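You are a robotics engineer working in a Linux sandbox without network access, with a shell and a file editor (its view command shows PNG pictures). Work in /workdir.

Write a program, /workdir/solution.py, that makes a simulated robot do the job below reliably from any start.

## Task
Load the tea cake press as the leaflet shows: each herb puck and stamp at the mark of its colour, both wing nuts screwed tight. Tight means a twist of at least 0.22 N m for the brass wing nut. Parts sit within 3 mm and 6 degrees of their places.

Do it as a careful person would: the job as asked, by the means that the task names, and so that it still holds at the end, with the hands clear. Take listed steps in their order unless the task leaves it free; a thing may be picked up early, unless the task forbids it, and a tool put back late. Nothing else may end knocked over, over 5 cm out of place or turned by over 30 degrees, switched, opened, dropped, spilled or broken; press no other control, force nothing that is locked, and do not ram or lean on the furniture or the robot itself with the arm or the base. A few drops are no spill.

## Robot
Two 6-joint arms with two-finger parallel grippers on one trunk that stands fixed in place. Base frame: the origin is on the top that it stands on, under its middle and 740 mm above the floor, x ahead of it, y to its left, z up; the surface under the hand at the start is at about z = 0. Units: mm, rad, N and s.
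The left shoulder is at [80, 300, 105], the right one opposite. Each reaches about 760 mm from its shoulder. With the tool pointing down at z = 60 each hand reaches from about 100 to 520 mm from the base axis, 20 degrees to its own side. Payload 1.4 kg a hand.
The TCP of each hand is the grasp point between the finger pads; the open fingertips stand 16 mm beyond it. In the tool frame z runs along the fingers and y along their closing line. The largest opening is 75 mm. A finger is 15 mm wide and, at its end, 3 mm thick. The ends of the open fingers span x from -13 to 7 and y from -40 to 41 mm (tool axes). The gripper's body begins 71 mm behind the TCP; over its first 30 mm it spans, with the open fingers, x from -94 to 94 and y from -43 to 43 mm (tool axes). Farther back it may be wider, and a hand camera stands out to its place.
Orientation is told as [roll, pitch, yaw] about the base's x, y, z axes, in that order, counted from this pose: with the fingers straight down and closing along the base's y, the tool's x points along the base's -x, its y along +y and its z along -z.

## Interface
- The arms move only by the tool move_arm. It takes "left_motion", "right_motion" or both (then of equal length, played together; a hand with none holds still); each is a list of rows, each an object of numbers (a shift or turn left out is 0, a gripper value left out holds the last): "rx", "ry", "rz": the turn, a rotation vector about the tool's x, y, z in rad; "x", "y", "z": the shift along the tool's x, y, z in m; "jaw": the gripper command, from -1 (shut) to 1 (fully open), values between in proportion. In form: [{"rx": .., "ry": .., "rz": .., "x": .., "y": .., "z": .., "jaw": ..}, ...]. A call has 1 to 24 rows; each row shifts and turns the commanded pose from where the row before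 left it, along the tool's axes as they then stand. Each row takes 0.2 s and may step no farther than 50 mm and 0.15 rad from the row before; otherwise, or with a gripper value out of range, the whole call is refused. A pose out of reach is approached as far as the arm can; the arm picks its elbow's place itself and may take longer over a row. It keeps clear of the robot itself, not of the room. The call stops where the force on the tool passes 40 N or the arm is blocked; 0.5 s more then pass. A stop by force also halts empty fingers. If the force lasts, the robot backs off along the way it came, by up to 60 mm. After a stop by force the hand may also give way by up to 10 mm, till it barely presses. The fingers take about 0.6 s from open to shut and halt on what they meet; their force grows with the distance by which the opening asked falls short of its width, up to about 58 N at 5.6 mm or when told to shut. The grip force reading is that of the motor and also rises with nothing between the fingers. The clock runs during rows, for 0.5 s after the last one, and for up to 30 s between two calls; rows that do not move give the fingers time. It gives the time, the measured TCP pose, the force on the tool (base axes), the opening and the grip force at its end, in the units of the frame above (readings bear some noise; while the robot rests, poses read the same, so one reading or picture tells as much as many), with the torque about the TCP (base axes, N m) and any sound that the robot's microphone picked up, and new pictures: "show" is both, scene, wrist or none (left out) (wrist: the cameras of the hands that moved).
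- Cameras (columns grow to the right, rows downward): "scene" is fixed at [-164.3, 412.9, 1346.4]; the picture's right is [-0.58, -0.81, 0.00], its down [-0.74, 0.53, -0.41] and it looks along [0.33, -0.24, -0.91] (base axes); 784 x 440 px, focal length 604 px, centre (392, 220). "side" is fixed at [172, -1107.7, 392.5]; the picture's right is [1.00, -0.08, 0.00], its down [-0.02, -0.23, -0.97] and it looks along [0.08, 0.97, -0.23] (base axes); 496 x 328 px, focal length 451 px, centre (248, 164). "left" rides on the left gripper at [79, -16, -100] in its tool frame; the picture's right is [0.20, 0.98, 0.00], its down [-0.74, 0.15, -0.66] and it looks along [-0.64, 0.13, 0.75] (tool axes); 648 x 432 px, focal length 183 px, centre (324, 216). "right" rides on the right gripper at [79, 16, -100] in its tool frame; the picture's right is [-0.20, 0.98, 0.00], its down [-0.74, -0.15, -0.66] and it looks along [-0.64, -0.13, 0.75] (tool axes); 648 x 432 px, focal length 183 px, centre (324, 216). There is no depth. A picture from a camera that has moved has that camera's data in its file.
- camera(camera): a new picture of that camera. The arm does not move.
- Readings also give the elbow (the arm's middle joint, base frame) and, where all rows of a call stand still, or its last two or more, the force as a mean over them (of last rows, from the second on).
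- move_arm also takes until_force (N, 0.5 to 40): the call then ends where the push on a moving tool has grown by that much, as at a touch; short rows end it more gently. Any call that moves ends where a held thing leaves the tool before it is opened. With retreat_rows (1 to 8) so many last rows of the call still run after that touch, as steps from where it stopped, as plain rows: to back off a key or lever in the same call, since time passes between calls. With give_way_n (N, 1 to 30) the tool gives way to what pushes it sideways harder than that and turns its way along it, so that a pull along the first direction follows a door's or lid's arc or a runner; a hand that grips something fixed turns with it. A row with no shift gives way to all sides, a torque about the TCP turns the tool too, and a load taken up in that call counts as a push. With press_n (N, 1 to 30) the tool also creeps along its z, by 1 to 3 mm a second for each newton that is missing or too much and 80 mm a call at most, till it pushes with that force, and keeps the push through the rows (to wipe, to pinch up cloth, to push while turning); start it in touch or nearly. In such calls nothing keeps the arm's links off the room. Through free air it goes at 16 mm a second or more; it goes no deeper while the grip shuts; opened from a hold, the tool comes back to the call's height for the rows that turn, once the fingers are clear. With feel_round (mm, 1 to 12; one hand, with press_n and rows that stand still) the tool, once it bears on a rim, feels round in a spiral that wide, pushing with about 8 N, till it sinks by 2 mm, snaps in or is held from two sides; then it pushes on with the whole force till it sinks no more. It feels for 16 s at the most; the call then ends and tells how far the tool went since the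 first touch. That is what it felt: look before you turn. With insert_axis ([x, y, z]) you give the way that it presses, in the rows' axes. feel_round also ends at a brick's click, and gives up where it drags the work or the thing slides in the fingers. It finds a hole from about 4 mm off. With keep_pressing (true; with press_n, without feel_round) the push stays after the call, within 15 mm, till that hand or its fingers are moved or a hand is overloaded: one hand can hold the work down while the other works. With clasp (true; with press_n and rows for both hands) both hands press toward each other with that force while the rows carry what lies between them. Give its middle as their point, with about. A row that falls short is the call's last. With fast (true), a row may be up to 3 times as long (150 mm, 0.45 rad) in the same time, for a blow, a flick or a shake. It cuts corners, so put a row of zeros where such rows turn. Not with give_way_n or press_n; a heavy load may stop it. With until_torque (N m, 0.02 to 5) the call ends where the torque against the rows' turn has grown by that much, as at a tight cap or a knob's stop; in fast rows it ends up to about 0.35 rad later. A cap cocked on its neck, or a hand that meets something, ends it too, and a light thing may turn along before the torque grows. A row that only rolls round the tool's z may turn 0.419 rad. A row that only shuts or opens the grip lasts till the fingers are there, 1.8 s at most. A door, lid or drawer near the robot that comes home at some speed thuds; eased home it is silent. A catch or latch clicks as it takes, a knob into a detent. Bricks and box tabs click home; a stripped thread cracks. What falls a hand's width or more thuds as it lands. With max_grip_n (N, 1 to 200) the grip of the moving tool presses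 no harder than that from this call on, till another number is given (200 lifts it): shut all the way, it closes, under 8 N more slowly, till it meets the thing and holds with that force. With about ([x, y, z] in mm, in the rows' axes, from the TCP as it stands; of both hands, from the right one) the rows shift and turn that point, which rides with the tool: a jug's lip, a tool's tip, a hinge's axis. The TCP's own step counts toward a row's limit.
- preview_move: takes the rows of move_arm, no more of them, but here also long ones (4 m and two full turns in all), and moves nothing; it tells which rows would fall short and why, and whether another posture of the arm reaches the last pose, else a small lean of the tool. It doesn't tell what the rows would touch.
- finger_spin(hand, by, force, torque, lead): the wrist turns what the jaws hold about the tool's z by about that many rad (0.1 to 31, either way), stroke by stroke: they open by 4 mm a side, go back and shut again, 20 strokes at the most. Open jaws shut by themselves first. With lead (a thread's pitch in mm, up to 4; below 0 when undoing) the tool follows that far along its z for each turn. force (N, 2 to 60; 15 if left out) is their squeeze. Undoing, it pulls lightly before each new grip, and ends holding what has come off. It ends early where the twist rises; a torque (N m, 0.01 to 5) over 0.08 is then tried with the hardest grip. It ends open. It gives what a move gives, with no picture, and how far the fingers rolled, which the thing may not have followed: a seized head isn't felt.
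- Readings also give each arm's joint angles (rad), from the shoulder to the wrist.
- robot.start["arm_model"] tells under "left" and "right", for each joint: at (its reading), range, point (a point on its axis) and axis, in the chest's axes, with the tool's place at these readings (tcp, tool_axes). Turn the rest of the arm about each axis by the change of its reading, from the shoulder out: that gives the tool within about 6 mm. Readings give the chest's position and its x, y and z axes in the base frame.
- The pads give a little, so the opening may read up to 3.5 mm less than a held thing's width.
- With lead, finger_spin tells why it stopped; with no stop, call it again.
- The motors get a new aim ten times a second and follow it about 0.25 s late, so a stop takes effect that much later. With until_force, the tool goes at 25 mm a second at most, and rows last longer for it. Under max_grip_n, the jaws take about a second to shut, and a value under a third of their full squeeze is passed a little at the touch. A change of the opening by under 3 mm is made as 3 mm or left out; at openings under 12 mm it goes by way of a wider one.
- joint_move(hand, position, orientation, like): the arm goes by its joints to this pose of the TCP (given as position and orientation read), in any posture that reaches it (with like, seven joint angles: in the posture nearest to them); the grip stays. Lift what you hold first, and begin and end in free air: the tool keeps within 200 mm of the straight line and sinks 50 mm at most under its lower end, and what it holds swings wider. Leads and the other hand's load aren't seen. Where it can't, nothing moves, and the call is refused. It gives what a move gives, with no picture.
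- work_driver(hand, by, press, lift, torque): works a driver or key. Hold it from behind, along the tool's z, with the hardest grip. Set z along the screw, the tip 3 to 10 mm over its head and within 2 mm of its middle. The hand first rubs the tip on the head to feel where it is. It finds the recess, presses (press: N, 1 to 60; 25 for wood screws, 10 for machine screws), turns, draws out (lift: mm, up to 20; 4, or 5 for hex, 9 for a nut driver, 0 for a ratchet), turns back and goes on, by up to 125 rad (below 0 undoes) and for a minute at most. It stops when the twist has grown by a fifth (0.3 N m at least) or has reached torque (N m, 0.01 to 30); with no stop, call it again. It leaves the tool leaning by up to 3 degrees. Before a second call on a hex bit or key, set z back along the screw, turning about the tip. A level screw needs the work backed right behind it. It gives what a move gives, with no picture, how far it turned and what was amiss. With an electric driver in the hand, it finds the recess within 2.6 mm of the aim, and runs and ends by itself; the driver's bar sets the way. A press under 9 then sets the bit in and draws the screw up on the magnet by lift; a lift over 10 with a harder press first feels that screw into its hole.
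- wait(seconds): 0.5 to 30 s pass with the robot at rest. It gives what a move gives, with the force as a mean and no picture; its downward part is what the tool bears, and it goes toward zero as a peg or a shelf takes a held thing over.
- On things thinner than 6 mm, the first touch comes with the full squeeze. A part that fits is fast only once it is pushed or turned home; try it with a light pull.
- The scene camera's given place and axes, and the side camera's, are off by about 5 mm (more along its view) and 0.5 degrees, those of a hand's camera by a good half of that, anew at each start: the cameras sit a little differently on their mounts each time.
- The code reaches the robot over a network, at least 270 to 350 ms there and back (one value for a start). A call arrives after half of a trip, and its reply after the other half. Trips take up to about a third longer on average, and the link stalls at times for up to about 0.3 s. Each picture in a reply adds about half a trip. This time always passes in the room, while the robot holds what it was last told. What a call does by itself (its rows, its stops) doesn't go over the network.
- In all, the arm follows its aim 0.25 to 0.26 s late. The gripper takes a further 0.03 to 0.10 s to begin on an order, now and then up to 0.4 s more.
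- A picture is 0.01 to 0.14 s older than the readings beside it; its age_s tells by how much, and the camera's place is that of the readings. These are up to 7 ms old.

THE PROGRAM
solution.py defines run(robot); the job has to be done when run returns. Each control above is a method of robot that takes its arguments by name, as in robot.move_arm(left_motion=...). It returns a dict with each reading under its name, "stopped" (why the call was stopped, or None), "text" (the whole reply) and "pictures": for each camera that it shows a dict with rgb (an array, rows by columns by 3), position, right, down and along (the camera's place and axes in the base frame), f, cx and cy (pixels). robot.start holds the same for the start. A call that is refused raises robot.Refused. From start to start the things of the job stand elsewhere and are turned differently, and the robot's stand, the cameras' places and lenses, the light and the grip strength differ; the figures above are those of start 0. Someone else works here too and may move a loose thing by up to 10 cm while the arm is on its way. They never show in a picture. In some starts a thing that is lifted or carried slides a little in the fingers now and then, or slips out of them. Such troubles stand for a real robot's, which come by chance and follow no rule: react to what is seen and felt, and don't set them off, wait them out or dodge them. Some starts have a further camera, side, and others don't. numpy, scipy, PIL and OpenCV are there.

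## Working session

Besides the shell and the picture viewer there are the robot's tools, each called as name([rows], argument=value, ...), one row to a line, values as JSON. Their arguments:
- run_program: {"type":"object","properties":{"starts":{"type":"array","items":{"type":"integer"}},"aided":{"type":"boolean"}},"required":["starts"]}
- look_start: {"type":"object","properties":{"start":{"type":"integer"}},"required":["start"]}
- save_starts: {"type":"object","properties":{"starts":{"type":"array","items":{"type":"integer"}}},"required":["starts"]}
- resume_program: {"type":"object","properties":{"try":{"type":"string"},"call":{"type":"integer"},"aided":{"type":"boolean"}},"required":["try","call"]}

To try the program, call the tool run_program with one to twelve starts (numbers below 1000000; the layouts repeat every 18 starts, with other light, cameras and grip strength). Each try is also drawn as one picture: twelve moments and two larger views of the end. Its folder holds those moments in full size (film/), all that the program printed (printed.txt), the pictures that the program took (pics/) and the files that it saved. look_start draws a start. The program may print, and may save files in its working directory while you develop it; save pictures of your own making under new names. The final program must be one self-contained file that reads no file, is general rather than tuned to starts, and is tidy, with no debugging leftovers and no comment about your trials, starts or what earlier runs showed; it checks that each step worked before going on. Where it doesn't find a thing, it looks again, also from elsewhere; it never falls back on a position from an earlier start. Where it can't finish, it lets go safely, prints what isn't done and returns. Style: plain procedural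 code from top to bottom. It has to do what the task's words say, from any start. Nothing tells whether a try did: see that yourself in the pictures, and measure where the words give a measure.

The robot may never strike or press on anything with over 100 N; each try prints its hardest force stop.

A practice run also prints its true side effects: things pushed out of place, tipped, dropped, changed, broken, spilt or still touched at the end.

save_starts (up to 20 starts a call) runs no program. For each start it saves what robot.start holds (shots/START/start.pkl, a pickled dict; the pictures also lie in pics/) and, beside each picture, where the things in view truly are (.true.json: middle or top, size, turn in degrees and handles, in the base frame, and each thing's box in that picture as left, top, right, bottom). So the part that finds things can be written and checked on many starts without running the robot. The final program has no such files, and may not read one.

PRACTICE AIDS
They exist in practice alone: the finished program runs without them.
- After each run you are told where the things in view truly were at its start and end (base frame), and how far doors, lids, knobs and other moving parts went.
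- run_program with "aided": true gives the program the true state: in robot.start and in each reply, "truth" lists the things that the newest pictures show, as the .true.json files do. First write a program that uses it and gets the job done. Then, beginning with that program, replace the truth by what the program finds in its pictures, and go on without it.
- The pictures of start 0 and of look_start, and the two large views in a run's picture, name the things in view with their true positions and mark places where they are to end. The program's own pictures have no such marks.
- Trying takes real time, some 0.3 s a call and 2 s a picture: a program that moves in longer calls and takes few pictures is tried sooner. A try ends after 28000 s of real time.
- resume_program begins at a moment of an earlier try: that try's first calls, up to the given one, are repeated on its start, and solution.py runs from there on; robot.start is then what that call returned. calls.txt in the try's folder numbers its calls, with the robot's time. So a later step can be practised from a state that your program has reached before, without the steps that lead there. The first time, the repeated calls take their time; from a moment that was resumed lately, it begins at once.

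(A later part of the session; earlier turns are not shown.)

```bash
cd /workdir; cat src/c_arms.py src/d_look.py
```

```text
# ---------------------------------------------------------------- the arms and their errors

JOINTS = [0, 1, 3, 4, 5, 6]
REACH_MARGIN = 0.015
OFFSET_SPREAD = np.radians([0.8, 0.8, 0.8, 2.4, 2.4, 2.4])
PLAY_SPREAD = np.radians([0.25, 0.2, 0.25, 0.35, 0.3, 0.3])
STAND_SPREAD = np.array([9, 7, 4, 0.008, 0.008, 0.005])
MOUNT_SPREAD = np.array([2.5, 2.5, 2.5, 0.005, 0.005, 0.005])


def read_pose(reply, hand):
    roll, pitch, yaw = reply[hand + "_orientation"]
    return pose(reply[hand + "_position"], (0, 0, yaw)) @ pose(rotation=(0, pitch, 0)) \
        @ pose(rotation=(roll, 0, 0)) @ FINGERS_DOWN


def make_arm(start, hand, slots):
    """An arm's geometry and state. offsets, play, stand and mount are its slots in the filter."""
    model, chest = start["arm_model"][hand], np.array(start["chest position"])
    points, axes = np.array(model["point"])[JOINTS] + chest, np.array(model["axis"])[JOINTS]
    axes /= norm(axes, axis=1, keepdims=True)
    twists = np.zeros((6, 4, 4))
    twists[:, :3, :3], twists[:, :3, 3] = np.cross(np.eye(3), axes[:, None]), np.cross(points, axes)
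    tool = read_pose(start, hand)
    angles = np.array(start[hand + "_joint angles"])[JOINTS]
    return SimpleNamespace(hand=hand, points=points, axes=axes, twists=twists, at=angles, tool=tool,
                           limits=np.array(model["range"])[JOINTS], foot=pose((*points[0, :2], 0)),
                           camera=inv(tool) @ make_view(start["pictures"][hand]).camera,
                           offsets=slots[0], play=slots[1], stand=slots[2], mount=slots[3],
                           angles=angles, read=tool, gap=start[hand + "_finger_gap"], part=None, grip=None,
                           first_grip=None, margin=REACH_MARGIN)


def forward(arm, angles):
    """The tool's poses and Jacobians for rows of joint angles."""
    turned = (np.atleast_2d(angles) - arm.at)[:, :, None, None]
    joints = np.eye(4) + np.sin(turned) * arm.twists + (1 - np.cos(turned)) * (arm.twists @ arm.twists)
    frames = [joints[:, 0]]
    for k in range(1, 6):
        frames.append(frames[-1] @ joints[:, k])
    tools, frames = frames[-1] @ arm.tool, np.stack(frames, axis=1)
    axes = (frames[..., :3, :3] @ arm.axes[..., None])[..., 0]
    points = (frames[..., :3, :3] @ arm.points[..., None])[..., 0] + frames[..., :3, 3]
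    return tools, np.concatenate([np.cross(axes, tools[:, None, :3, 3] - points), axes], axis=2).transpose(0, 2, 1)


def bearing(arm, places):
    """The direction from the arm's foot to poses."""
    return np.arctan2(places[..., 1, 3] - arm.foot[1, 3], places[..., 0, 3] - arm.foot[0, 3])


def inverse(arm, tools):
    """Joint angles for tool poses; a pose out of reach gives NaN."""
    tools = np.reshape(tools, (-1, 4, 4))
    angles = np.tile([0.0, 0.2, 1.1, 1.3, 1.57, 0.0], (len(tools), 1))
    angles[:, 0] = arm.axes[0, 2] * bearing(arm, tools)
    angles[:, 5] = arm.axes[5, 2] * wrap(np.arctan2(-tools[:, 1, 0], -tools[:, 0, 0]) - bearing(arm, tools))
    scale = np.array([1, 1, 1, 200, 200, 200])[:, None]
    for _ in range(14):
        now, slopes = forward(arm, angles)
        twist = np.cross(now[:, :3, :3], tools[:, :3, :3], axis=1).sum(axis=2) / 2
        misses, slopes = np.c_[tools[:, :3, 3] - now[:, :3, 3], twist][..., None] * scale, slopes * scale
        if np.abs(misses).max() < 0.01:
            break
        across = slopes.transpose(0, 2, 1)
        steps = np.linalg.solve(across @ slopes + 30 * np.eye(6), across @ misses)[..., 0]
        angles += steps * 0.5 / np.maximum(np.abs(steps).max(axis=1, keepdims=True), 0.5)
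    return np.where(np.abs(misses).max(axis=1) < 0.5, angles, np.nan)


def make_job(robot):
    """The state of the job. guess and doubt are the mean and the covariance of the Kalman filter:
    each arm's joint offsets, joint play, stand and camera mount, then x, y and yaw of each landmark."""
    parts = [SimpleNamespace(kind=kind, colour=colour, place=None, lost=True, seated=False, turned=0.0)
             for kind, colours in (("ring", [None] * 3), ("puck", COLOURS), ("stamp", COLOURS), ("beam", [None]),
                                   ("collar", [None] * 2), ("nut", [None] * 2)) for colour in colours]
    landmarks = [SimpleNamespace(kind=kind, colour=None, place=None, slot=48 + 3 * i + np.arange(3), missed=True,
                                 sighted=False)
                 for i, kind in enumerate(("bed", "board", "board"))]
    spread = np.r_[np.tile(np.r_[OFFSET_SPREAD, PLAY_SPREAD, STAND_SPREAD, MOUNT_SPREAD], 2), np.ones(9)]
    return SimpleNamespace(robot=robot, reply=robot.start, parts=parts, landmarks=landmarks, bed=landmarks[0],
                           arms=[make_arm(robot.start, *each) for each in zip(HANDS, np.arange(48).reshape(2, 4, 6))],
                           seated={}, marks=np.zeros((3, 3)), guess=np.zeros(len(spread)), doubt=np.diag(spread ** 2))


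def joint_error(job, arm):
    return job.guess[arm.offsets] + job.guess[arm.play]


def stand_of(job, arm):
    return arm.foot @ from_step(job.guess[arm.stand]) @ inv(arm.foot)


def tools_at(job, arm, angles):
    """Where the tool truly is at rows of joint readings, as far as the filter knows."""
    return stand_of(job, arm) @ forward(arm, angles + joint_error(job, arm))[0]


def tool_of(job, arm):
    return tools_at(job, arm, arm.angles)[0]


def angles_for(job, arm, tools):
    """The joint readings that put the tool at true poses, and how far they stay inside their ranges."""
    angles = inverse(arm, inv(stand_of(job, arm)) @ tools) - joint_error(job, arm)
    return angles, np.nan_to_num(np.minimum(angles - arm.limits[:, 0], arm.limits[:, 1] - angles).min(axis=1), nan=-1)


def mount_of(job, arm):
    return arm.camera @ from_step(job.guess[arm.mount])


def note(job, reply):
    """Take in a reply's readings. What is known of a joint's play fades as the joint turns."""
    job.reply = reply
    for arm in job.arms:
        arm.read, arm.gap = read_pose(reply, arm.hand), reply[arm.hand + "_finger_gap"]
        angles = inverse(arm, arm.read)[0]
        if not norm(angles - np.array(reply[arm.hand + "_joint angles"])[JOINTS]) < 0.02:
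            angles = np.array(reply[arm.hand + "_joint angles"])[JOINTS]
        kept = np.ones(len(job.guess))
        kept[arm.play] = np.exp(-np.abs(angles - arm.angles) / 0.3 - 0.05 * (np.abs(angles - arm.angles).max() > 0.001))
        job.guess, job.doubt = kept * job.guess, kept[:, None] * job.doubt * kept
        job.doubt[arm.play, arm.play] += (1 - kept[arm.play] ** 2) * PLAY_SPREAD ** 2
        arm.angles = angles


def carried(place, origin, twists):
    """The steps of a thing, in its own frame, that twists (shift at origin, turn) in the outer frame give it."""
    back = place[:3, :3].T
    return np.vstack([back @ (twists[:3] + np.cross(twists[3:], place[:3, 3] - origin, axis=0)), back @ twists[3:]])


def mount_slopes(job, arm, place):
    """How a thing at this pose (tool frame) seems to step as the filter's values grow."""
    slopes = np.zeros((6, len(job.guess)))
    slopes[:, arm.mount] = -carried(inv(mount_of(job, arm)) @ place, np.zeros(3), np.eye(6))
    return slopes


def landmark_slopes(job, arm, landmark):
    tools, jacobians = forward(arm, arm.angles + joint_error(job, arm))
    place = inv(stand_of(job, arm)) @ landmark.place
    slopes = mount_slopes(job, arm, inv(tools[0]) @ place)
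    slopes[:, arm.offsets] = slopes[:, arm.play] = -carried(place, tools[0, :3, 3], jacobians[0])
    slopes[:, arm.stand] = -carried(landmark.place, arm.foot[:3, 3], np.eye(6))
    slopes[:, landmark.slot] = carried(landmark.place, landmark.place[:3, 3], np.eye(6)[:, [0, 1, 5]])
    return slopes


def learn(job, slopes, spread, fit):
    """Update the filter by a fit that began at its prediction. Parts move along with the nearest landmark."""
    pull, information = job.doubt @ slopes.T, 0.3 * fit.information
    job.guess = job.guess + pull @ np.linalg.solve(spread, fit.step)
    job.doubt = job.doubt - pull @ np.linalg.solve(np.eye(6) + information @ spread, information) @ pull.T
    job.doubt = (job.doubt + job.doubt.T) / 2
    known = [landmark for landmark in job.landmarks if landmark.place is not None]
    riders = [(part, min(known, key=lambda landmark: apart(landmark.place, part.place)))
              for part in job.parts if part.place is not None]
    for landmark in known:
        x, y, yaw = job.guess[landmark.slot]
        change = upright(x, y, 0, yaw) @ inv(landmark.place)
        for thing in [landmark] + [part for part, nearest in riders if nearest is landmark]:
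            thing.place = change @ thing.place


def set_landmark(job, landmark, place):
    place = upright(*place[:2, 3], 0, heading(place))
    for part in job.seated.values() if landmark is job.bed else ():
        part.place = place @ inv(landmark.place) @ part.place
    landmark.place, landmark.missed = place, False
    job.guess[landmark.slot] = *place[:2, 3], heading(place)
    job.doubt[landmark.slot], job.doubt[:, landmark.slot] = 0, 0
    job.doubt[landmark.slot, landmark.slot] = np.square((10, 10, 0.03))


# ---------------------------------------------------------------- keeping track of things

RADIUS = dict(ring=23.0, puck=17.5, stamp=18.0, beam=14.0, collar=11.0, nut=14.0, bed=48.0, board=98.0)
GOOD_FIT = 0.45
NUT_TURNS = tuple(np.arange(0, np.pi, 0.13))


def floor_under(job, points):
    """The height of the table, the board or the bed under each point."""
    heights = np.zeros(len(points))
    for landmark in job.landmarks:
        half, top = ((120, 48), BED_TOP) if landmark is job.bed else ((133, 98), BOARD_TOP)
        if landmark.place is not None:
            heights[(np.abs(apply(inv(landmark.place), points)[:, :2]) < half).all(axis=1)] = top
    return heights


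def floor_at(job, place):
    return floor_under(job, place[None, :3, 3])[0]


def known_things(job):
    return [part for part in job.parts if not part.lost] + [job.bed] * (job.bed.place is not None)


def in_hand(job, part):
    return any(arm.part is part for arm in job.arms)


def hand_view(job, arm):
    """The hand camera's newest picture, with all that may hide things in it."""
    view = make_view(job.reply["pictures"].get(arm.hand) or job.robot.camera(camera=arm.hand)["pictures"][arm.hand])
    aim(job, arm, view)
    return view


def aim(job, arm, view):
    view.camera = tool_of(job, arm) @ mount_of(job, arm)
    view.blocks = []
    for each in job.arms:
        tool = tool_of(job, each)
        view.blocks.append((tool, gripper_solids(round(each.gap)), None))
        if each.part is not None:
            each.part.place = tool @ each.grip
    view.blocks += [(thing.place, SHAPES[thing.kind].solids, thing) for thing in known_things(job)
                    if apart(thing.place, view.camera) < 450]


def shown(view, thing):
    """The share of a thing's outline that should show in a view."""
    return seen_edges(view, thing.kind, thing, [], inv(view.camera) @ thing.place)[3]


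def learn_mount(job, arm, view):
    """Find how the camera sits on the hand from the fingertips in its picture."""
    slopes = mount_slopes(job, arm, np.eye(4))
    spread = slopes @ job.doubt @ slopes.T + np.diag(np.square([0.1, 0.1, 0.1, 0.002, 0.002, 0.002]))
    fit = fit_edges(view, lambda _: fingertip_edges(arm.gap), inv(mount_of(job, arm)), spread)
    trace("mount", arm.hand, fit.support, fit.step)
    if fit.support > 0.6:
        learn(job, slopes, spread, fit)
    aim(job, arm, view)


def sight_landmark(job, arm, view, landmark):
    """Correct the filter by a landmark's edges. Tells whether the landmark was where it should be."""
    slopes = landmark_slopes(job, arm, landmark)
    spread = slopes @ job.doubt @ slopes.T + np.diag(np.square([0.1, 0.1, 0.1, 0.001, 0.001, 0.0005]))
    riders = [part for part in job.seated.values() if part.kind in ("ring", "beam") and landmark is job.bed]
    fit = fit_edges(view, partial(seen_edges, view, landmark.kind, landmark, riders), inv(view.camera) @ landmark.place, spread)
    trace("landmark", landmark.kind, fit.support, fit.visible, fit.step @ np.linalg.solve(spread, fit.step), fit.step)
    landmark.missed = fit.support < 0.42
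    if not landmark.missed:
        learn(job, slopes, spread, fit)
        aim(job, arm, view)
        landmark.sighted = True
    return not landmark.missed


def feel_height(job, arm, point, rise):
    """Correct the filter by a touch which shows that a point of the bed lies higher than was thought."""
    slopes = landmark_slopes(job, arm, job.bed)
    spread = slopes @ job.doubt @ slopes.T + 1e-6 * np.eye(6)
    x, y, _ = apply(inv(job.bed.place), point)
    up = np.array([0, 0, 1, y, -x, 0])
    learn(job, slopes, spread, SimpleNamespace(step=spread @ up * rise / (up @ spread @ up + 0.5), information=np.outer(up, up) / 0.5))


def sight_part(job, view, part):
    """Refit a part that stands somewhere. Tells how good the fit is."""
    fit = fit_thing(view, part.kind, part.colour, part.place, (2.5, 2.5, 1.0, 0.02, 0.02, 0.06), part)
    trace("part", part.kind, part.colour, fit.match, fit.paint, fit.visible, fit.step)
    if fit.match > 0.38:
        part.place = fit.place
    return fit.match


def ground_match(job, view, kind, place):
    """How well the ground round a part looks like the table, board or bed that should be there."""
    points = apply(place, along(oblong(128, 24, 0), 10)[0] if kind == "beam" else circle(RADIUS[kind] + 8, 0, 24))
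    points[:, 2] = floor_under(job, points)
    eye = apply(inv(place), view.camera[:3, 3])
    points = points[~np.any([hidden(apply(inv(place), points), eye, body, 2) for body in SHAPES[kind].solids], axis=0)]
    seen = apply(inv(view.camera), points)
    clear = in_sight(view, seen, None)
    if clear.sum() < 4:
        return 0.0
    rgb = sample(view.rgb, project(view, seen[clear]))[0]
    wood, coloured = colour_match(rgb, "warm"), colour_match(rgb, "coloured")
    return np.mean(np.where(points[clear, 2] == 0, wood, (1 - wood) * (1 - coloured)))


def fit_candidate(job, view, kind, colour, guess):
    """Fit a part to a spot that the search gave for a part on a board."""
    ray = guess[:3, 3] + (0, 0, SHAPES[kind].top) - view.camera[:3, 3]
    guess = pose(ray * (floor_at(job, guess) - BOARD_TOP) / ray[2]) @ guess
    spread = (3, 3, 1.5, 0.04, 0.04, 0.03 if kind == "beam" else 0.1)
    fit = fit_thing(view, kind, colour, guess, spread, yaws=NUT_TURNS if kind == "nut" else None)
    fit.ground = ground_match(job, view, kind, fit.place)
    fit.quality *= ramp(fit.ground, 0.4, 0.7) * ramp(fit.visible, 0.4, 0.7)
    if kind == "puck" and fit.quality > GOOD_FIT and fit_thing(view, "stamp", colour, fit.place, spread).quality > fit.quality - 0.1:
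        fit.quality = 0.0
    return fit


def overlap(kind, place, thing):
    spot = (inv(thing.place) @ place)[:2, 3]
    if thing.kind in ("beam", "bed"):
        spot[0] = max(abs(spot[0]) - 120 + RADIUS[thing.kind], 0)
    return norm(spot) < 0.8 * (RADIUS[kind] + RADIUS[thing.kind])


def discover(job, view):
    """Search a view for the parts whose places are not known."""
    wanted = [part for part in job.parts if part.lost]
    fits = [(fit_candidate(job, view, kind, colour, guess), kind, colour)
            for kind, colour in dict.fromkeys((part.kind, part.colour) for part in wanted)
            for guess in candidates(view, kind, colour, BOARD_TOP, 3 if colour or kind == "beam" else 8)]
    for fit, kind, colour in sorted(fits, key=lambda entry: -entry[0].quality):
        part = next((part for part in wanted if (part.kind, part.colour) == (kind, colour) and part.lost), None)
        free = not any(overlap(kind, fit.place, thing) for thing in known_things(job))
        if fit.quality > 0.2:
            trace("candidate", kind, colour, fit.quality, fit.paint, fit.visible, fit.place[:3, 3], free, part is not None, fit.ground)
        if part is not None and free and fit.quality > GOOD_FIT:
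            part.place, part.lost = fit.place, False


def discover_landmarks(job, view):
    """Search a view for the bed and the boards, as far as they are not known or were not where they should be."""
    for kind in ("bed", "board"):
        wanted = [landmark for landmark in job.landmarks if landmark.kind == kind and landmark.missed]
        guesses = candidates(view, kind, None, 0, 4) if wanted else []
        fits = [fit_thing(view, kind, None, guess, (8, 8, 8, 0.02, 0.02, 0.06)) for guess in guesses]
        for fit in sorted(fits, key=lambda fit: -fit.quality):
            free = all(other.missed or apart(fit.place, other.place) > 140 for other in job.landmarks)
            trace("landmark candidate", kind, fit.support, fit.paint, fit.place[:3, 3], free)
            if wanted and free and fit.quality > GOOD_FIT:
                set_landmark(job, wanted.pop(0), fit.place)


def observe(job, arm):
    """Take in the hand camera's newest picture: first the landmarks, then what the hand holds, then the parts."""
    view = hand_view(job, arm)
    tool = tool_of(job, arm)
    for landmark in sorted((each for each in job.landmarks if each.place is not None), key=lambda each: apart(each.place, tool)):
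        if apart(landmark.place, tool) < 230 and shown(view, landmark) > (0.12 if landmark is job.bed else 0.25):
            if sight_landmark(job, arm, view, landmark) and landmark is job.bed:
                read_marks(job, view)
    gone = []
    for part in job.parts:
        if not (part.lost or part.seated or in_hand(job, part)) and apart(part.place, tool) < 130 \
                and shown(view, part) > 0.55 and sight_part(job, view, part) < 0.33:
            part.lost = True
            gone.append(part)
    if gone:
        aim(job, arm, view)
        discover(job, view)
    return view
```

```bash
cd /workdir; cat src/e_move.py src/f_survey.py
```

```text
# ---------------------------------------------------------------- moving

HIGH, LOW = 170.0, 105.0
HAND_CAMERA = slab(45, 45, -165, -78, 65)
FIXTURES = np.vstack([circle(radius, z, 24, x, y) for x, y, radius, top in ((0, 0, 65, 330), (60, 300, 55, 150), (60, -300, 55, 150))
                      for z in range(0, top, 25)])


def obstacles(job, ignore=()):
    """Points on everything that stands in the work area."""
    held = [arm.part for arm in job.arms]
    return np.vstack([FIXTURES] + [apply(thing.place, SHAPES[thing.kind].hull) for thing in job.parts + job.landmarks
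                                   if thing.place is not None and not any(thing is other for other in [*held, *ignore])])


def distance_to(solids, places, points):
    """For each pose of the solids, about how far they stay from the points."""
    nearest = np.full(len(places), 60.0)
    for i, place in enumerate(places):
        local = apply(inv(place), points[np.abs(points[:, :2] - place[:2, 3]).max(axis=1) < 170])
        for body in solids:
            nearest[i] = (local @ body.planes[:, :3].T + body.planes[:, 3]).max(axis=1).min(initial=nearest[i])
    return nearest


def clearance(tools, gap, points):
    return distance_to(gripper_solids(round(gap)) + [HAND_CAMERA], tools, points)


def front_edge(job):
    """The leaflet stands behind the bed and the boards; this is the x up to which the table is free."""
    return max(apply(landmark.place, SHAPES[landmark.kind].hull)[:, 0].max()
               for landmark in job.landmarks if landmark.place is not None)


def overhang(job, tools):
    """How far the hand reaches past the plane in which the leaflet may lean."""
    corners = np.vstack([body.vertices for body in gripper_solids(50) + [HAND_CAMERA]])
    points = corners @ tools[:, :3, :3].transpose(0, 2, 1) + tools[:, None, :3, 3]
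    return (points[..., 0] - 0.3 * points[..., 2]).max(axis=1) - front_edge(job) - 20


def leaned(job, arm, tools):
    """Joint readings for the poses, each leaned outward about the pads as little as it takes to be in reach."""
    tools = np.array(tools).reshape(-1, 4, 4)
    for _ in range(25):
        angles, room = angles_for(job, arm, tools)
        if room.min() > arm.margin:
            return angles
        for i in np.flatnonzero(room <= arm.margin):
            direction, pads = bearing(arm, tools[i]), pose(apply(tools[i], (0, 0, PAD)))
            lean = min(arm.margin + 0.007 - room[i], 0.04) * np.array([np.sin(direction), -np.cos(direction), 0])
            tools[i] = pads @ pose(rotation=lean) @ inv(pads) @ tools[i]
    raise Mishap(f"the {arm.hand} arm cannot reach there")


def rows_through(arm, waypoints, stride, swing=0.14):
    """Rows that take the arm from where it is through joint readings."""
    path = [arm.angles]
    for end in waypoints:
        samples = forward(arm, np.linspace(path[-1], end, 7))[0]
        steps = np.array([to_step(inv(a) @ b) for a, b in zip(samples, samples[1:])])
        count = int(6 * max(norm(steps[:, :3], axis=1).max() / stride, norm(steps[:, 3:], axis=1).max() / swing)) + 1
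        path += list(np.linspace(path[-1], end, count + 1)[1:])
    tools = [arm.read, *forward(arm, np.array(path[1:]))[0]]
    steps = [to_step(inv(a) @ b) / (1000, 1000, 1000, 1, 1, 1) for a, b in zip(tools, tools[1:])]
    return [dict(zip(("x", "y", "z", "rx", "ry", "rz"), step.tolist())) for step in steps]


def back_into_range(job, arm):
    """An arm follows no rows while a joint is pushed past the end of its range; lift the hand out of that by the joints."""
    arm.margin = min(arm.margin + 0.02, 0.055)
    if ((arm.angles < arm.limits[:, 0]) | (arm.angles > arm.limits[:, 1])).any():
        goal = forward(arm, leaned(job, arm, lifted(tool_of(job, arm), 20)))[0][0] @ FINGERS_DOWN
        orientation = [np.arctan2(goal[2, 1], goal[2, 2]), -np.arcsin(goal[2, 0]), heading(goal)]
        note(job, job.robot.joint_move(hand=arm.hand, position=goal[:3, 3].tolist(), orientation=list(map(float, orientation))))


def lose(job, arm):
    part, arm.part = arm.part, None
    x, y = (tool_of(job, arm) @ arm.grip)[:2, 3]
    part.place, part.lost = upright(x, y, BOARD_TOP, heading(tool_of(job, arm))), True
    raise Mishap(f"the {part.kind} slipped out of the fingers")


def play(job, arm, rows, picture=False, **options):
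    """Send rows to an arm. Tells why the arm stopped early, if it did."""
    rows = rows + [{}] * picture
    while rows:
        batch, rows = rows[:24], rows[24:]
        show = "wrist" if picture and not rows else "none"
        note(job, job.robot.move_arm(**{arm.hand + "_motion": batch}, show=show, **options))
        stopped = job.reply["stopped"] or ("out of reach" if "out of reach" in job.reply["text"] else None)
        if arm.part is not None and ("left the tool" in (stopped or "") or arm.gap < GRIP_WIDTH[arm.part.kind] - 7):
            lose(job, arm)
        if stopped == "out of reach":
            back_into_range(job, arm)
        if stopped:
            return stopped
    return None


def jaw(gap):
    return dict(jaw=float(np.clip(2 * gap / FULL_GAP - 1, -1, 1)))


def line(a, b, spacing=30.0):
    """Poses along the straight way from a to b."""
    step = to_step(inv(a) @ b)
    count = int(max(norm(step[:3]) / spacing, norm(step[3:]) / 0.25)) + 1
    return np.array([a @ from_step(step * (i + 1) / count) for i in range(count)])


def move(job, arm, goal, picture=False, stride=40.0, **options):
    """Go straight to a true pose."""
    rows = rows_through(arm, leaned(job, arm, line(tool_of(job, arm), goal)), stride)
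    return play(job, arm, rows, picture, **options)


def crossing(job, arm, start, end, height):
    """Joint readings that swing the hand from over one pose to over another."""
    ends = leaned(job, arm, [lifted(tool, max(height - tool[2, 3], 0)) for tool in (start, end)])
    tools = tools_at(job, arm, np.linspace(*ends, int(np.abs(ends[1] - ends[0]).max() / 0.2) + 2))
    tools[:, 2, 3] = np.linspace(tools[0, 2, 3], tools[-1, 2, 3], len(tools))
    return leaned(job, arm, tools)


def travel(job, arm, goal, picture=False, gap=None):
    """Rise, swing over at the lowest height that clears everything, and come down to a true pose."""
    make_way(job, arm, goal)
    start, points = tool_of(job, arm), obstacles(job)
    for height in np.linspace(LOW, HIGH, 4) if job.bed.sighted else [HIGH]:
        over = crossing(job, arm, start, goal, height)
        tools = tools_at(job, arm, np.vstack([np.linspace(a, b, 4) for a, b in zip(over, over[1:])]))
        room = clearance(tools, max(arm.gap, gap or 0), points).min()
        if arm.part is not None:
            room = min(room, distance_to(SHAPES[arm.part.kind].solids, tools @ arm.grip, points).min())
        if room > 16:
            break
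    rise = leaned(job, arm, line(start, lifted(start, max(height - start[2, 3], 0))))
    fall = leaned(job, arm, line(lifted(goal, max(height - goal[2, 3], 0)), goal))
    rows = rows_through(arm, np.vstack([rise, over[1:], fall]), 32 if arm.part else 45)
    if gap is not None:
        rows[len(rise) - 1].update(jaw(gap))
    stopped = play(job, arm, rows, picture)
    if stopped:
        raise Mishap(f"the {arm.hand} arm was stopped on its way ({stopped})")


def facing(arm, x, y, z, twist=0.0):
    """The pose with the fingers down at a point, turned away from the arm's foot."""
    return upright(x, y, z, bearing(arm, pose((x, y, z))) + twist) @ FINGERS_DOWN


def park(job, arm):
    goal = facing(arm, 250, 1.15 * arm.foot[1, 3], HIGH)
    if apart(tool_of(job, arm), goal) > 30:
        travel(job, arm, goal)


def make_way(job, arm, goal):
    """Take the other hand aside if this one is going near it."""
    other = job.arms[arm is job.arms[0]]
    if np.sign(arm.foot[1, 3]) * (goal[1, 3] - tool_of(job, other)[1, 3]) < 280:
        park(job, other)


# ---------------------------------------------------------------- the survey

def nearest_arm(job, place):
    return min(job.arms, key=lambda arm: apart(arm.foot, place))


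def look_from(job, arm, x, y, twist=0.0):
    """Look down on a point of the table from as high as the hand gets."""
    offset = np.array([x, y]) - arm.foot[:2, 3]
    spot = arm.foot[:2, 3] + offset * np.clip(norm(offset), 175, 340) / norm(offset)
    travel(job, arm, facing(arm, *spot, HIGH, twist), picture=True, gap=FULL_GAP)
    return observe(job, arm)


def find_landmarks(job):
    """Find the bed and the boards in the scene picture; move the arms if they are in the way."""
    discover_landmarks(job, make_view(job.reply["pictures"]["scene"]))
    for reach, swing in ((175, 0.0), (200, 1.1), (200, -0.5)):
        if all(landmark.place is not None for landmark in job.landmarks):
            return
        for arm in job.arms:
            x, y = arm.foot[:2, 3]
            discover_landmarks(job, look_from(job, arm, x + reach * np.cos(swing), y + reach * np.sin(swing) * np.sign(y)))
        discover_landmarks(job, make_view(job.robot.camera(camera="scene")["pictures"]["scene"]))
    if job.bed.place is None:
        raise Stuck("the press bed was not found")


def survey(job):
    for arm in job.arms:
        learn_mount(job, arm, hand_view(job, arm))
    find_landmarks(job)
    for landmark in job.landmarks[::-1]:
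        if landmark.place is not None:
            arm = nearest_arm(job, landmark.place)
            view = look_from(job, arm, *landmark.place[:2, 3])
            learn_mount(job, arm, view)
            discover(job, view)


def search(job, parts):
    """Look from one place after another till one of these parts is found."""
    spots = [(part.place[0, 3] + dx, part.place[1, 3] + dy) for part in parts if part.place is not None
             for dx, dy in ((-30, 0), (-60, 70), (-60, -70))]
    spots += [(board.place[0, 3] - 50, board.place[1, 3] + dy) for dy in (70, -70)
              for board in job.landmarks[1:] if board.place is not None]
    spots += [(x, y) for x in (170, 320) for y in range(-420, 600, 125)]
    for x, y in spots:
        if not all(part.lost for part in parts):
            return
        discover(job, look_from(job, nearest_arm(job, pose((x, y, 0))), x, y))
    if all(part.lost for part in parts):
        raise Stuck(f"the {parts[0].kind} was not found")
```

```bash
cd /workdir; cat src/g_grasp.py
```

```text
# ---------------------------------------------------------------- picking up

TIP_HEIGHT = dict(ring=17.0, puck=8.5, stamp=20.0, beam=5.0, collar=3.5, nut=3.5)
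SQUEEZE = dict(ring=35, puck=6, stamp=40, beam=58, collar=50, nut=58)
PITCHES = (0.0, -0.12, -0.24, -0.36, 0.12)
ALL_ROUND = np.radians(np.arange(0, 360, 10))


def grasp(kind, pitch):
    """The tool's pose in the frame of a part that it holds."""
    return pose((0, 0, TIP_HEIGHT[kind] + TIP - PAD), (0, pitch, 0)) @ FINGERS_DOWN @ pose((0, 0, -PAD))


def best_turn(job, arm, place, hold, yaws, gap, rise, ignore):
    """The handiest turn of a hold about a pose's axis, and what speaks against it.
    The hand has to rise this far from there without leaning."""
    tools = np.array([place @ upright(0, 0, 0, yaw) @ hold for yaw in yaws])
    angles, room = angles_for(job, arm, tools)
    room = np.minimum(room, angles_for(job, arm, lifted(tools, rise))[1])
    costs, fine = np.full(len(tools), np.inf), room > 0.04
    if fine.any():
        space = clearance(tools[fine], gap, obstacles(job, ignore))
        costs[fine] = (2 * ramp(room[fine], 0.25, 0.04) ** 2 + 4 * ramp(space, 12, 0) ** 2 + 3 * np.maximum(1.5 - space, 0)
                       + 0.1 * np.maximum(overhang(job, tools[fine]), 0) + 0.3 * np.abs(angles[fine, 5]))
    return yaws[costs.argmin()], costs.min()


def plan_pick(job, arm, part, goal, entry):
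    """The cheapest (cost, hold, opening) that picks a part up and also suits the pose where it is to go."""
    plans = []
    for pitch in PITCHES:
        hold = grasp(part.kind, pitch)
        yaws = (0.0, np.pi) if part.kind in ("beam", "nut") else ALL_ROUND
        yaw, cost, gap = min(((*best_turn(job, arm, part.place, hold, yaws, GRIP_WIDTH[part.kind] + margin, 25, [part]),
                               GRIP_WIDTH[part.kind] + margin) for margin in (18, 9)), key=lambda each: each[1] - 0.05 * each[2])
        if np.isfinite(cost):
            cost += best_turn(job, arm, goal, hold, place_turns(part), GRIP_WIDTH[part.kind] + 7, entry + 8, [part])[1]
        plans.append((cost + 3 * abs(pitch), upright(0, 0, 0, yaw) @ hold, gap))
    return min(plans, key=lambda plan: plan[0])


def place_turns(part):
    return (0.0, np.pi) if part.kind == "beam" else ALL_ROUND


def settle(job, arm, goal, tolerance):
    """Go to a pose, and go again while the readings say that friction left the hand short of it."""
    for _ in range(4):
        stopped = move(job, arm, goal, stride=15)
        if stopped or norm((inv(goal) @ tool_of(job, arm))[:3, 3]) < tolerance:
            return stopped
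    return None


def squared_grip(grip):
    """A part's pose in the tool's frame once the pads have centred and squared it."""
    return pose((grip[0, 3], 0, grip[2, 3]), (0, np.arctan2(grip[0, 2], grip[2, 2]), 0))


def sight_held(job, arm, view):
    """Refit the part in the hand, which may have slid since it was gripped."""
    part, tool = arm.part, tool_of(job, arm)
    fit = fit_thing(view, part.kind, part.colour, tool @ arm.first_grip, (1.0, 0.4, 0.8, 0.008, 0.015, 0.015), part)
    trace("held", part.kind, fit.match, fit.paint, fit.visible, fit.step)
    if fit.match > 0.22 and fit.visible > 0.4:
        part.place, arm.grip = fit.place, inv(tool) @ fit.place


def pick(job, arm, part, hold, gap):
    """Pick a part up, looking again on the way down."""
    above, planned = HEIGHT[part.kind] - TIP_HEIGHT[part.kind], part.place
    tool = planned @ hold
    for go, height in ((partial(travel, gap=gap), 24), (move, 4)):
        go(job, arm, lifted(tool, above + height), picture=True)
        observe(job, arm)
        if part.lost or apart(part.place, planned) > 12:
            raise Mishap(f"the {part.kind} is not where it was")
        tool, planned = part.place @ inv(planned) @ tool, part.place
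    settle(job, arm, tool, 1.2)
    play(job, arm, [jaw(0)], max_grip_n=SQUEEZE[part.kind])
    trace("gripped", part.kind, arm.gap, to_step(inv(tool) @ tool_of(job, arm)))
    if abs(arm.gap - GRIP_WIDTH[part.kind] + 1) > 4:
        play(job, arm, [jaw(gap)])
        raise Mishap(f"the fingers missed the {part.kind}")
    arm.part, arm.grip = part, squared_grip(inv(tool_of(job, arm)) @ part.place)
    arm.first_grip = arm.grip
    move(job, arm, lifted(tool_of(job, arm), 20), stride=12)


def let_go(job, arm, margin=7.0):
    part, arm.part = arm.part, None
    part.place = tool_of(job, arm) @ arm.grip
    play(job, arm, [jaw(GRIP_WIDTH[part.kind] + margin)])


def look_at_work(job, arm):
    """Take in the newest picture while a part is in the hand."""
    view = observe(job, arm)
    sight_held(job, arm, view)
    return view


def free_spots(job, part, arms):
    """Level, open places for a part that these arms all reach, the best first."""
    grid = np.array([(x, y, 0) for x in range(110, 420, 12) for y in range(-480, 600, 12)], float)
    reach = np.max([norm(grid - arm.foot[:3, 3], axis=1) for arm in arms], axis=0)
    grid, reach = grid[reach < 430], reach[reach < 430]
    floors = np.array([floor_under(job, grid + offset) for offset in circle(RADIUS[part.kind] + 14, 0, 12)])
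    points = obstacles(job, [part])
    room = np.array([(norm(points[:, :2] - spot[:2], axis=1) - 50 * ramp(points[:, 2], 50, 110)).min() for spot in grid])
    scores = (np.minimum(room, 60) - 0.3 * np.maximum(reach - 340, 0) - 0.5 * np.maximum(grid[:, 0] + 70 - front_edge(job), 0)
              - 0.03 * norm(grid - part.place[:3, 3], axis=1))
    level = (np.ptp(floors, axis=0) == 0) & (floors[0] < BED_TOP) & (room > RADIUS[part.kind] + 12)
    return [upright(*grid[i, :2], floors[0, i]) for i in np.argsort(-scores) if level[i]]


def set_down(job, arm, spot):
    """Stand the held part on a free spot."""
    part = arm.part
    yaw, _ = best_turn(job, arm, spot, inv(arm.grip), ALL_ROUND, GRIP_WIDTH[part.kind] + 12, 25, [part])
    spot = spot @ upright(0, 0, 0, yaw)
    travel(job, arm, lifted(spot, 12) @ inv(arm.grip), picture=True)
    look_at_work(job, arm)
    move(job, arm, lifted(spot, -2) @ inv(arm.grip), stride=6, until_force=12)
    let_go(job, arm, 12)
    part.place = upright(*part.place[:2, 3], spot[2, 3], heading(part.place))
    move(job, arm, lifted(tool_of(job, arm), 30), stride=20)


def fetch(job, part, goal, entry):
    """Get a part into a hand that reaches its goal, if need be by way of a spot that both hands reach."""
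    worker = nearest_arm(job, goal)
    plans = [(plan_pick(job, arm, part, goal, entry), arm) for arm in job.arms]
    plan, arm = min(plans, key=lambda each: each[0][0] + 2 * (each[1] is not worker))
    trace("plans", [round(each[0][0], 1) for each in plans])
    giver = nearest_arm(job, part.place)
    if plan[0] > 7 and giver is not worker:
        for spot in free_spots(job, part, job.arms)[:12:3]:
            first = plan_pick(job, giver, part, spot, 10)
            second = plan_pick(job, worker, SimpleNamespace(kind=part.kind, place=spot), goal, entry)
            trace("relay", spot[:3, 3], first[0], second[0])
            if max(first[0], second[0]) < plan[0]:
                pick(job, giver, part, *first[1:])
                set_down(job, giver, spot)
                plan, arm = plan_pick(job, worker, part, goal, entry), worker
                break
    if not np.isfinite(plan[0]):
        raise Stuck(f"the {part.kind} lies where it cannot be gripped")
    pick(job, arm, part, *plan[1:])
    return arm
```

```bash
cd /workdir; cat src/h_insert.py src/i_nuts.py src/j_run.py
```

```text
# ---------------------------------------------------------------- putting a part in its place

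FOOT = dict(ring=18.0, puck=24.0, stamp=40.0, beam=78.0, collar=92.0, nut=106.0)
MOUTH = dict(ring=24.0, puck=52.0, stamp=52.0, beam=POST_TOP, collar=POST_TOP, nut=POST_TOP)
RELEASE = dict(FOOT, puck=44.5, nut=114.5)
NUDGES = ((0, 0), (0, 0), (1.2, 0), (-1.2, 0), (0, 1.2), (0, -1.2))


def goal_of(job, kind, index):
    """Where a part belongs."""
    x = POSTS_X[index] if kind in ("collar", "nut") else 0.0 if kind == "beam" else SEATS_X[index]
    goal = job.bed.place @ pose((x, 0, FOOT[kind]))
    if kind in ("puck", "stamp"):
        goal[:2, 3] = job.seated["ring", index].place[:2, 3]
    return goal


def read_marks(job, view):
    """Add what this view shows of the colours of the bed's three marks."""
    for seat in range(3):
        seen = apply(inv(view.camera) @ job.bed.place, mark_points(seat))
        seen = seen[in_sight(view, seen, job.bed)]
        if len(seen):
            job.marks[seat] += [colour_match(sample(view.rgb, project(view, seen)), colour).sum() for colour in COLOURS]


def mark_colour(job, seat):
    return COLOURS[max(permutations(range(3)), key=lambda order: job.marks[range(3), order].sum())[seat]]


def held_at(job, arm, index, yaw, height):
    """The tool's pose that holds its part over its place, with the part's foot at this height."""
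    kind = arm.part.kind
    return lifted(goal_of(job, kind, index) @ upright(0, 0, 0, yaw), height - FOOT[kind]) @ inv(arm.grip)


def aside_of(arm, tool):
    """A pose beside this one from which the camera sees past the held beam to the bed and its posts."""
    x, y, _ = tool[:3, :3] @ (25, -35 * np.sign(arm.camera[1, 3]), 0)
    return pose((x, y, 2)) @ tool


def off_place(job, arm, index, yaw):
    """Look at the held part. Gives how far its farthest end is aside of its place, and the height of its foot."""
    view, kind = look_at_work(job, arm), arm.part.kind
    if kind in ("puck", "stamp") and shown(view, job.seated["ring", index]) > 0.3:
        sight_part(job, view, job.seated["ring", index])
    ends = np.array([(x, 0, 0) for x in (POSTS_X if kind == "beam" else [0])])
    misses = apply(inv(goal_of(job, kind, index) @ upright(0, 0, 0, yaw)) @ arm.part.place, ends) - ends
    trace("ERR", to_step(inv(goal_of(job, kind, index) @ upright(0, 0, 0, yaw)) @ arm.part.place))
    return norm(misses[:, :2], axis=1).max(), FOOT[kind] + misses[:, 2].mean()


def insert(job, arm, index):
    """Line the held part up over its place and slide it down till it is home."""
    part, kind = arm.part, arm.part.kind
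    yaw, _ = best_turn(job, arm, goal_of(job, kind, index), inv(arm.grip), place_turns(part), GRIP_WIDTH[kind] + 7,
                       MOUTH[kind] - FOOT[kind] + 8, [part])
    over = held_at(job, arm, index, yaw, MOUTH[kind] + 14)
    travel(job, arm, aside_of(arm, over) if kind == "beam" else over, picture=True)
    off_place(job, arm, index, yaw)
    for nudge in NUDGES:
        for _ in range(3):
            move(job, arm, held_at(job, arm, index, yaw, MOUTH[kind] + (6 if kind == "beam" else 4)), picture=True)
            if off_place(job, arm, index, yaw)[0] < 0.8:
                break
        if job.bed.missed:
            raise Mishap("the press bed is not where it was")
        home = pose((*nudge, 0)) @ held_at(job, arm, index, yaw, RELEASE[kind] - 2)
        stopped = move(job, arm, home, picture=True, stride=8, until_force=12)
        aside, height = off_place(job, arm, index, yaw)
        trace("inserted", aside, height - RELEASE[kind])
        if height < RELEASE[kind] + (2.0 if kind == "nut" else 3.0) and aside < 4.5:
            return
        if stopped and abs(height - MOUTH[kind]) < 8:
            feel_height(job, arm, part.place[:3, 3], height - MOUTH[kind])
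    raise Mishap(f"the {kind} did not go in")


def sits_right(job, view, part, index):
    """Whether the view shows a part in its place; if it does, the part is entered as seated."""
    goal = goal_of(job, part.kind, index)
    if part.kind == "nut":
        goal[2, 3] = part.place[2, 3] if FOOT["collar"] < part.place[2, 3] < RELEASE["nut"] else RELEASE["nut"]
    if part.kind == "puck":
        top = apply(goal, field(13, 13, HEIGHT["puck"], 3))
        sight = view.camera[:3, 3] - top
        at_mouth = top + sight * ((MOUTH["puck"] - top[:, 2]) / sight[:, 2])[:, None]
        top = top[(norm(at_mouth[:, :2] - goal[:2, 3], axis=1) < 16) & (norm(top[:, :2] - goal[:2, 3], axis=1) < 15)]
        seen = apply(inv(view.camera), top)
        seen = seen[in_sight(view, seen, job.seated["ring", index])]
        match = colour_match(sample(view.rgb, project(view, seen)), part.colour).mean() if len(seen) > 3 else 0.0
        trace("sits", part.kind, match, len(seen))
        right = match > 0.35
    else:
        yaws = NUT_TURNS if part.kind == "nut" else None
        fit = fit_thing(view, part.kind, part.colour, goal, (1, 1, 1.5, 0.015, 0.006, 0.1 if yaws else 0.004), part, yaws)
        trace("sits", part.kind, fit.match, fit.visible, fit.step)
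        right = fit.match > 0.3 and norm(fit.step[:3]) < 3.5
        if part.kind == "ring":
            goal = goal @ pose((*fit.step[:2] * min(1.6 / norm(fit.step[:2]), 1), 0))
        if part.kind == "nut":
            goal = upright(*fit.place[:3, 3], heading(fit.place))
    if right:
        part.place, part.lost, part.seated, job.seated[part.kind, index] = goal, False, True, part
    return right


def seen_in_place(job, arm, part, index):
    """Look at a part's place from one side after another till it shows there."""
    return any(sits_right(job, look_from(job, arm, *goal_of(job, part.kind, index)[:2, 3], twist), part, index)
               for twist in (-0.8, 0.8))


def release(job, arm, index):
    """Let go, lift the hand and make sure that the part sits in its place."""
    part = arm.part
    let_go(job, arm)
    part.lost = True
    move(job, arm, lifted(tool_of(job, arm), max(MOUTH[part.kind] + 34 - tool_of(job, arm)[2, 3], 32)), picture=True)
    if not (sits_right(job, observe(job, arm), part, index) or seen_in_place(job, arm, part, index)):
        raise Mishap(f"the {part.kind} does not sit in its place")


def load(job, kind, index):
    """Fetch a part and put it in its place, unless it has slipped into that place already."""
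    colour = mark_colour(job, index) if kind in ("puck", "stamp") else None
    parts = [part for part in job.parts if (part.kind, part.colour) == (kind, colour) and not part.seated]
    goal = goal_of(job, kind, index)
    for part in parts:
        if part.lost and part.place is not None and apart(part.place, goal) < 30 \
                and seen_in_place(job, nearest_arm(job, goal), part, index):
            return
    search(job, parts)
    part = next(part for part in parts if not part.lost)
    arm = fetch(job, part, goal, MOUTH[kind] - FOOT[kind])
    insert(job, arm, index)
    if kind == "nut":
        start_nut(job, arm, index)
    else:
        release(job, arm, index)


# ---------------------------------------------------------------- the wing nuts

THREAD_PITCH = 1.5
NUT_HOLD = grasp("nut", -0.24)
NUT_GAP = 60.0
STROKE_END = -np.pi / 2
CAUGHT, SNUG = 113.0, 106.8
TIGHT = 0.45


def spun(job, arm, nut, angle, lead=0.0, swing=0.14):
    """Rows that swing the hand about a nut's axis; a positive angle is clockwise from above."""
    axis, tool = upright(*nut.place[:3, 3]), tool_of(job, arm)
    angles = np.linspace(0, angle, int(abs(angle) / (0.93 * swing)) + 2)[1:]
    tools = [axis @ upright(0, 0, -lead * each / (2 * np.pi), -each) @ inv(axis) @ tool for each in angles]
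    return rows_through(arm, leaned(job, arm, tools), 45, swing)


def twist_of(arm, tool):
    """How far the hand is turned, anticlockwise from above, from facing away from the arm's foot."""
    return wrap(heading(tool) + np.pi - bearing(arm, tool))


def room_to_turn(job, arm):
    return twist_of(arm, tool_of(job, arm)) - STROKE_END


def turn_nut(job, arm, nut, angle, swing=0.14, **options):
    """Turn the gripped nut. Tells whether the twist stopped it."""
    before = twist_of(arm, tool_of(job, arm))
    play(job, arm, spun(job, arm, nut, angle, THREAD_PITCH, swing), **options)
    turned = before - twist_of(arm, tool_of(job, arm))
    nut.place = nut.place @ upright(0, 0, -THREAD_PITCH * turned / (2 * np.pi), -turned)
    nut.turned += turned
    return bool(job.reply["stopped"])


def nut_hold(arm, nut):
    """The tool's pose for the one of the two grips on a nut's hub that allows the longer stroke."""
    ahead = (heading(nut.place) - bearing(arm, nut.place) - STROKE_END - 0.3) % np.pi + STROKE_END + 0.3
    return upright(*nut.place[:3, 3], bearing(arm, nut.place) + ahead) @ NUT_HOLD


def sight_nut(job, arm, nut):
    """Find the height and the turn of a nut on its post in the newest picture."""
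    view = observe(job, arm)
    for yaws in (None, NUT_TURNS):
        fit = fit_thing(view, "nut", None, nut.place, (1.5, 1.5, 1.2, 0.004, 0.004, 0.1), nut, yaws)
        trace("nut", fit.match, fit.step, (inv(job.bed.place) @ fit.place)[:3, 3], nut.turned / np.pi)
        if fit.match > 0.35:
            nut.place = upright(*fit.place[:3, 3], heading(fit.place))
            return
    job.seated = {place: part for place, part in job.seated.items() if part is not nut}
    nut.seated, nut.lost = False, True
    raise Mishap("the nut is not seen on its post")


def swing_back(job, arm, nut):
    """Let go of the nut and swing back round it to the next grip."""
    play(job, arm, [jaw(NUT_GAP)])
    for _ in range(3):
        angle = twist_of(arm, tool_of(job, arm)) - twist_of(arm, nut_hold(arm, nut))
        if not play(job, arm, spun(job, arm, nut, angle, swing=0.4), picture=True, fast=True):
            return sight_nut(job, arm, nut)
    raise Mishap("the hand could not swing back round the nut")


def reach_nut(job, arm, nut):
    """Bring the open fingers round a nut on its post."""
    travel(job, arm, lifted(nut_hold(arm, nut), 22), picture=True, gap=NUT_GAP)
    sight_nut(job, arm, nut)
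    travel(job, arm, nut_hold(arm, nut), picture=True)
    sight_nut(job, arm, nut)


def grip_nut(job, arm, nut, force):
    """Shut the fingers on a nut's hub."""
    if abs(twist_of(arm, tool_of(job, arm)) - twist_of(arm, nut_hold(arm, nut))) > 1:
        swing_back(job, arm, nut)
    settle(job, arm, nut_hold(arm, nut), 1.5)
    play(job, arm, [jaw(0)], max_grip_n=force)
    if abs(arm.gap - GRIP_WIDTH["nut"] + 1.5) > 3:
        raise Mishap("the fingers missed the hub of the nut")


def start_nut(job, arm, index):
    """Press the held nut lightly on its post and turn it onto the thread."""
    nut = arm.part
    move(job, arm, lifted(tool_of(job, arm), -1.5))
    nut.place, nut.turned = tool_of(job, arm) @ arm.grip, 0.0
    turn_nut(job, arm, nut, max(room_to_turn(job, arm), 0.3), until_torque=0.25)
    arm.part, nut.seated, job.seated["nut", index] = None, True, nut
    nut.place = upright(*nut.place[:3, 3], heading(nut.place))
    swing_back(job, arm, nut)


def hand_at_nut(job, index):
    """Gives the nearest arm, with its open fingers round the nut on this post, and the nut."""
    if ("nut", index) not in job.seated:
        load(job, "nut", index)
    nut = job.seated["nut", index]
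    arm = nearest_arm(job, nut.place)
    if norm(apply(tool_of(job, arm), (0, 0, PAD)) - apply(nut.place, (0, 0, 9))) > 8:
        reach_nut(job, arm, nut)
    return arm, nut


def run_down(job, index):
    """Screw a nut down till it is just short of its collar: any farther, it would lever the beam up."""
    arm, nut = hand_at_nut(job, index)
    height = nut.place[2, 3]
    for _ in range(24):
        if height < SNUG + 0.2:
            return
        grip_nut(job, arm, nut, 25)
        if height > CAUGHT:
            move(job, arm, lifted(tool_of(job, arm), -1.5))
        angle, before = min(room_to_turn(job, arm), 2 * np.pi * (height - SNUG) / THREAD_PITCH), nut.turned
        stiff = turn_nut(job, arm, nut, angle, 0.29, until_torque=0.15, fast=True)
        swing_back(job, arm, nut)
        height = 0.6 * (height - THREAD_PITCH * (nut.turned - before) / (2 * np.pi)) + 0.4 * nut.place[2, 3]
        if stiff and height < SNUG + 2:
            return
    raise Mishap("the nut does not go down its thread")


def tighten(job, index, torque):
    """Turn a nut till the wrist reads this twist. The reading includes the joint's friction."""
    arm, nut = hand_at_nut(job, index)
    for _ in range(10):
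        grip_nut(job, arm, nut, 58)
        twist = 0.0
        if turn_nut(job, arm, nut, room_to_turn(job, arm), 0.1, until_torque=0.21):
            while twist < torque and room_to_turn(job, arm) > -0.25:
                turn_nut(job, arm, nut, 0.06)
                twist = job.reply[arm.hand + "_moment"][2]
                trace("M", twist, nut.turned / np.pi)
        swing_back(job, arm, nut)
        if twist >= torque and nut.place[2, 3] < FOOT["nut"] + 3:
            return
    raise Mishap("the nut does not get tight")


# ---------------------------------------------------------------- the job

def clear_hands(job):
    """Stand aside what a hand holds, and open and lift the hands."""
    for arm in job.arms:
        if arm.part is not None:
            spots = free_spots(job, arm.part, [arm])
            if not spots:
                raise Stuck(f"there is no room to set the {arm.part.kind} down")
            set_down(job, arm, spots[0])
        elif tool_of(job, arm)[2, 3] < HIGH - 10:
            if job.reply[arm.hand + "_grasp_force"] > 3:
                play(job, arm, [jaw(arm.gap + 12)])
            move(job, arm, lifted(tool_of(job, arm), min(HIGH - tool_of(job, arm)[2, 3], 60)))


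def recover(job):
    """Get ready to begin a step anew."""
    clear_hands(job)
    if job.bed.missed:
        arm = nearest_arm(job, job.bed.place)
        discover_landmarks(job, look_from(job, arm, *job.bed.place[:2, 3]))
        look_from(job, arm, *job.bed.place[:2, 3])


def persist(job, step, *arguments):
    """Do a step, beginning anew after each mishap."""
    for arm in job.arms:
        arm.margin = REACH_MARGIN
    for attempt in range(7):
        try:
            if attempt:
                recover(job)
            return step(job, *arguments)
        except (Mishap, job.robot.Refused) as mishap:
            print(f"Mishap at {job.reply['clock']:.0f} s: {mishap}.")
            trace("MISHAP", mishap)
    raise Stuck("the same step went wrong seven times")


def list_steps():
    """The leaflet's steps: (what is done, the function, its arguments)."""
    steps = [("finding the parts", survey, ())]
    for kind, count in (("ring", 3), ("puck", 3), ("stamp", 3), ("beam", 1), ("collar", 2)):
        steps += [(f"placing {kind} {index + 1}", load, (kind, index)) for index in range(count)]
    steps += [(f"screwing on nut {index + 1}", run_down, (index,)) for index in range(2)]
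    steps += [(f"tightening nut {index + 1} to {torque} N m", tighten, (index, torque))
              for index, torque in ((1, 0.25), (0, TIGHT), (1, TIGHT), (0, TIGHT))]
    return steps


def do_job(job):
    steps = list_steps()
    try:
        while steps:
            trace("STEP", steps[0][0], job.reply["clock"])
            persist(job, steps[0][1], *steps[0][2])
            steps.pop(0)
        print("The press is loaded and both wing nuts are tight.")
    except Stuck as reason:
        print(f"Stopped: {reason}. Not done: {', '.join(step[0] for step in steps)}.")
    try:
        persist(job, clear_hands)
        for arm in job.arms:
            persist(job, park, arm)
    except Stuck as reason:
        print(f"The hands could not be taken aside: {reason}.")


def run(robot):
    do_job(make_job(robot))
```

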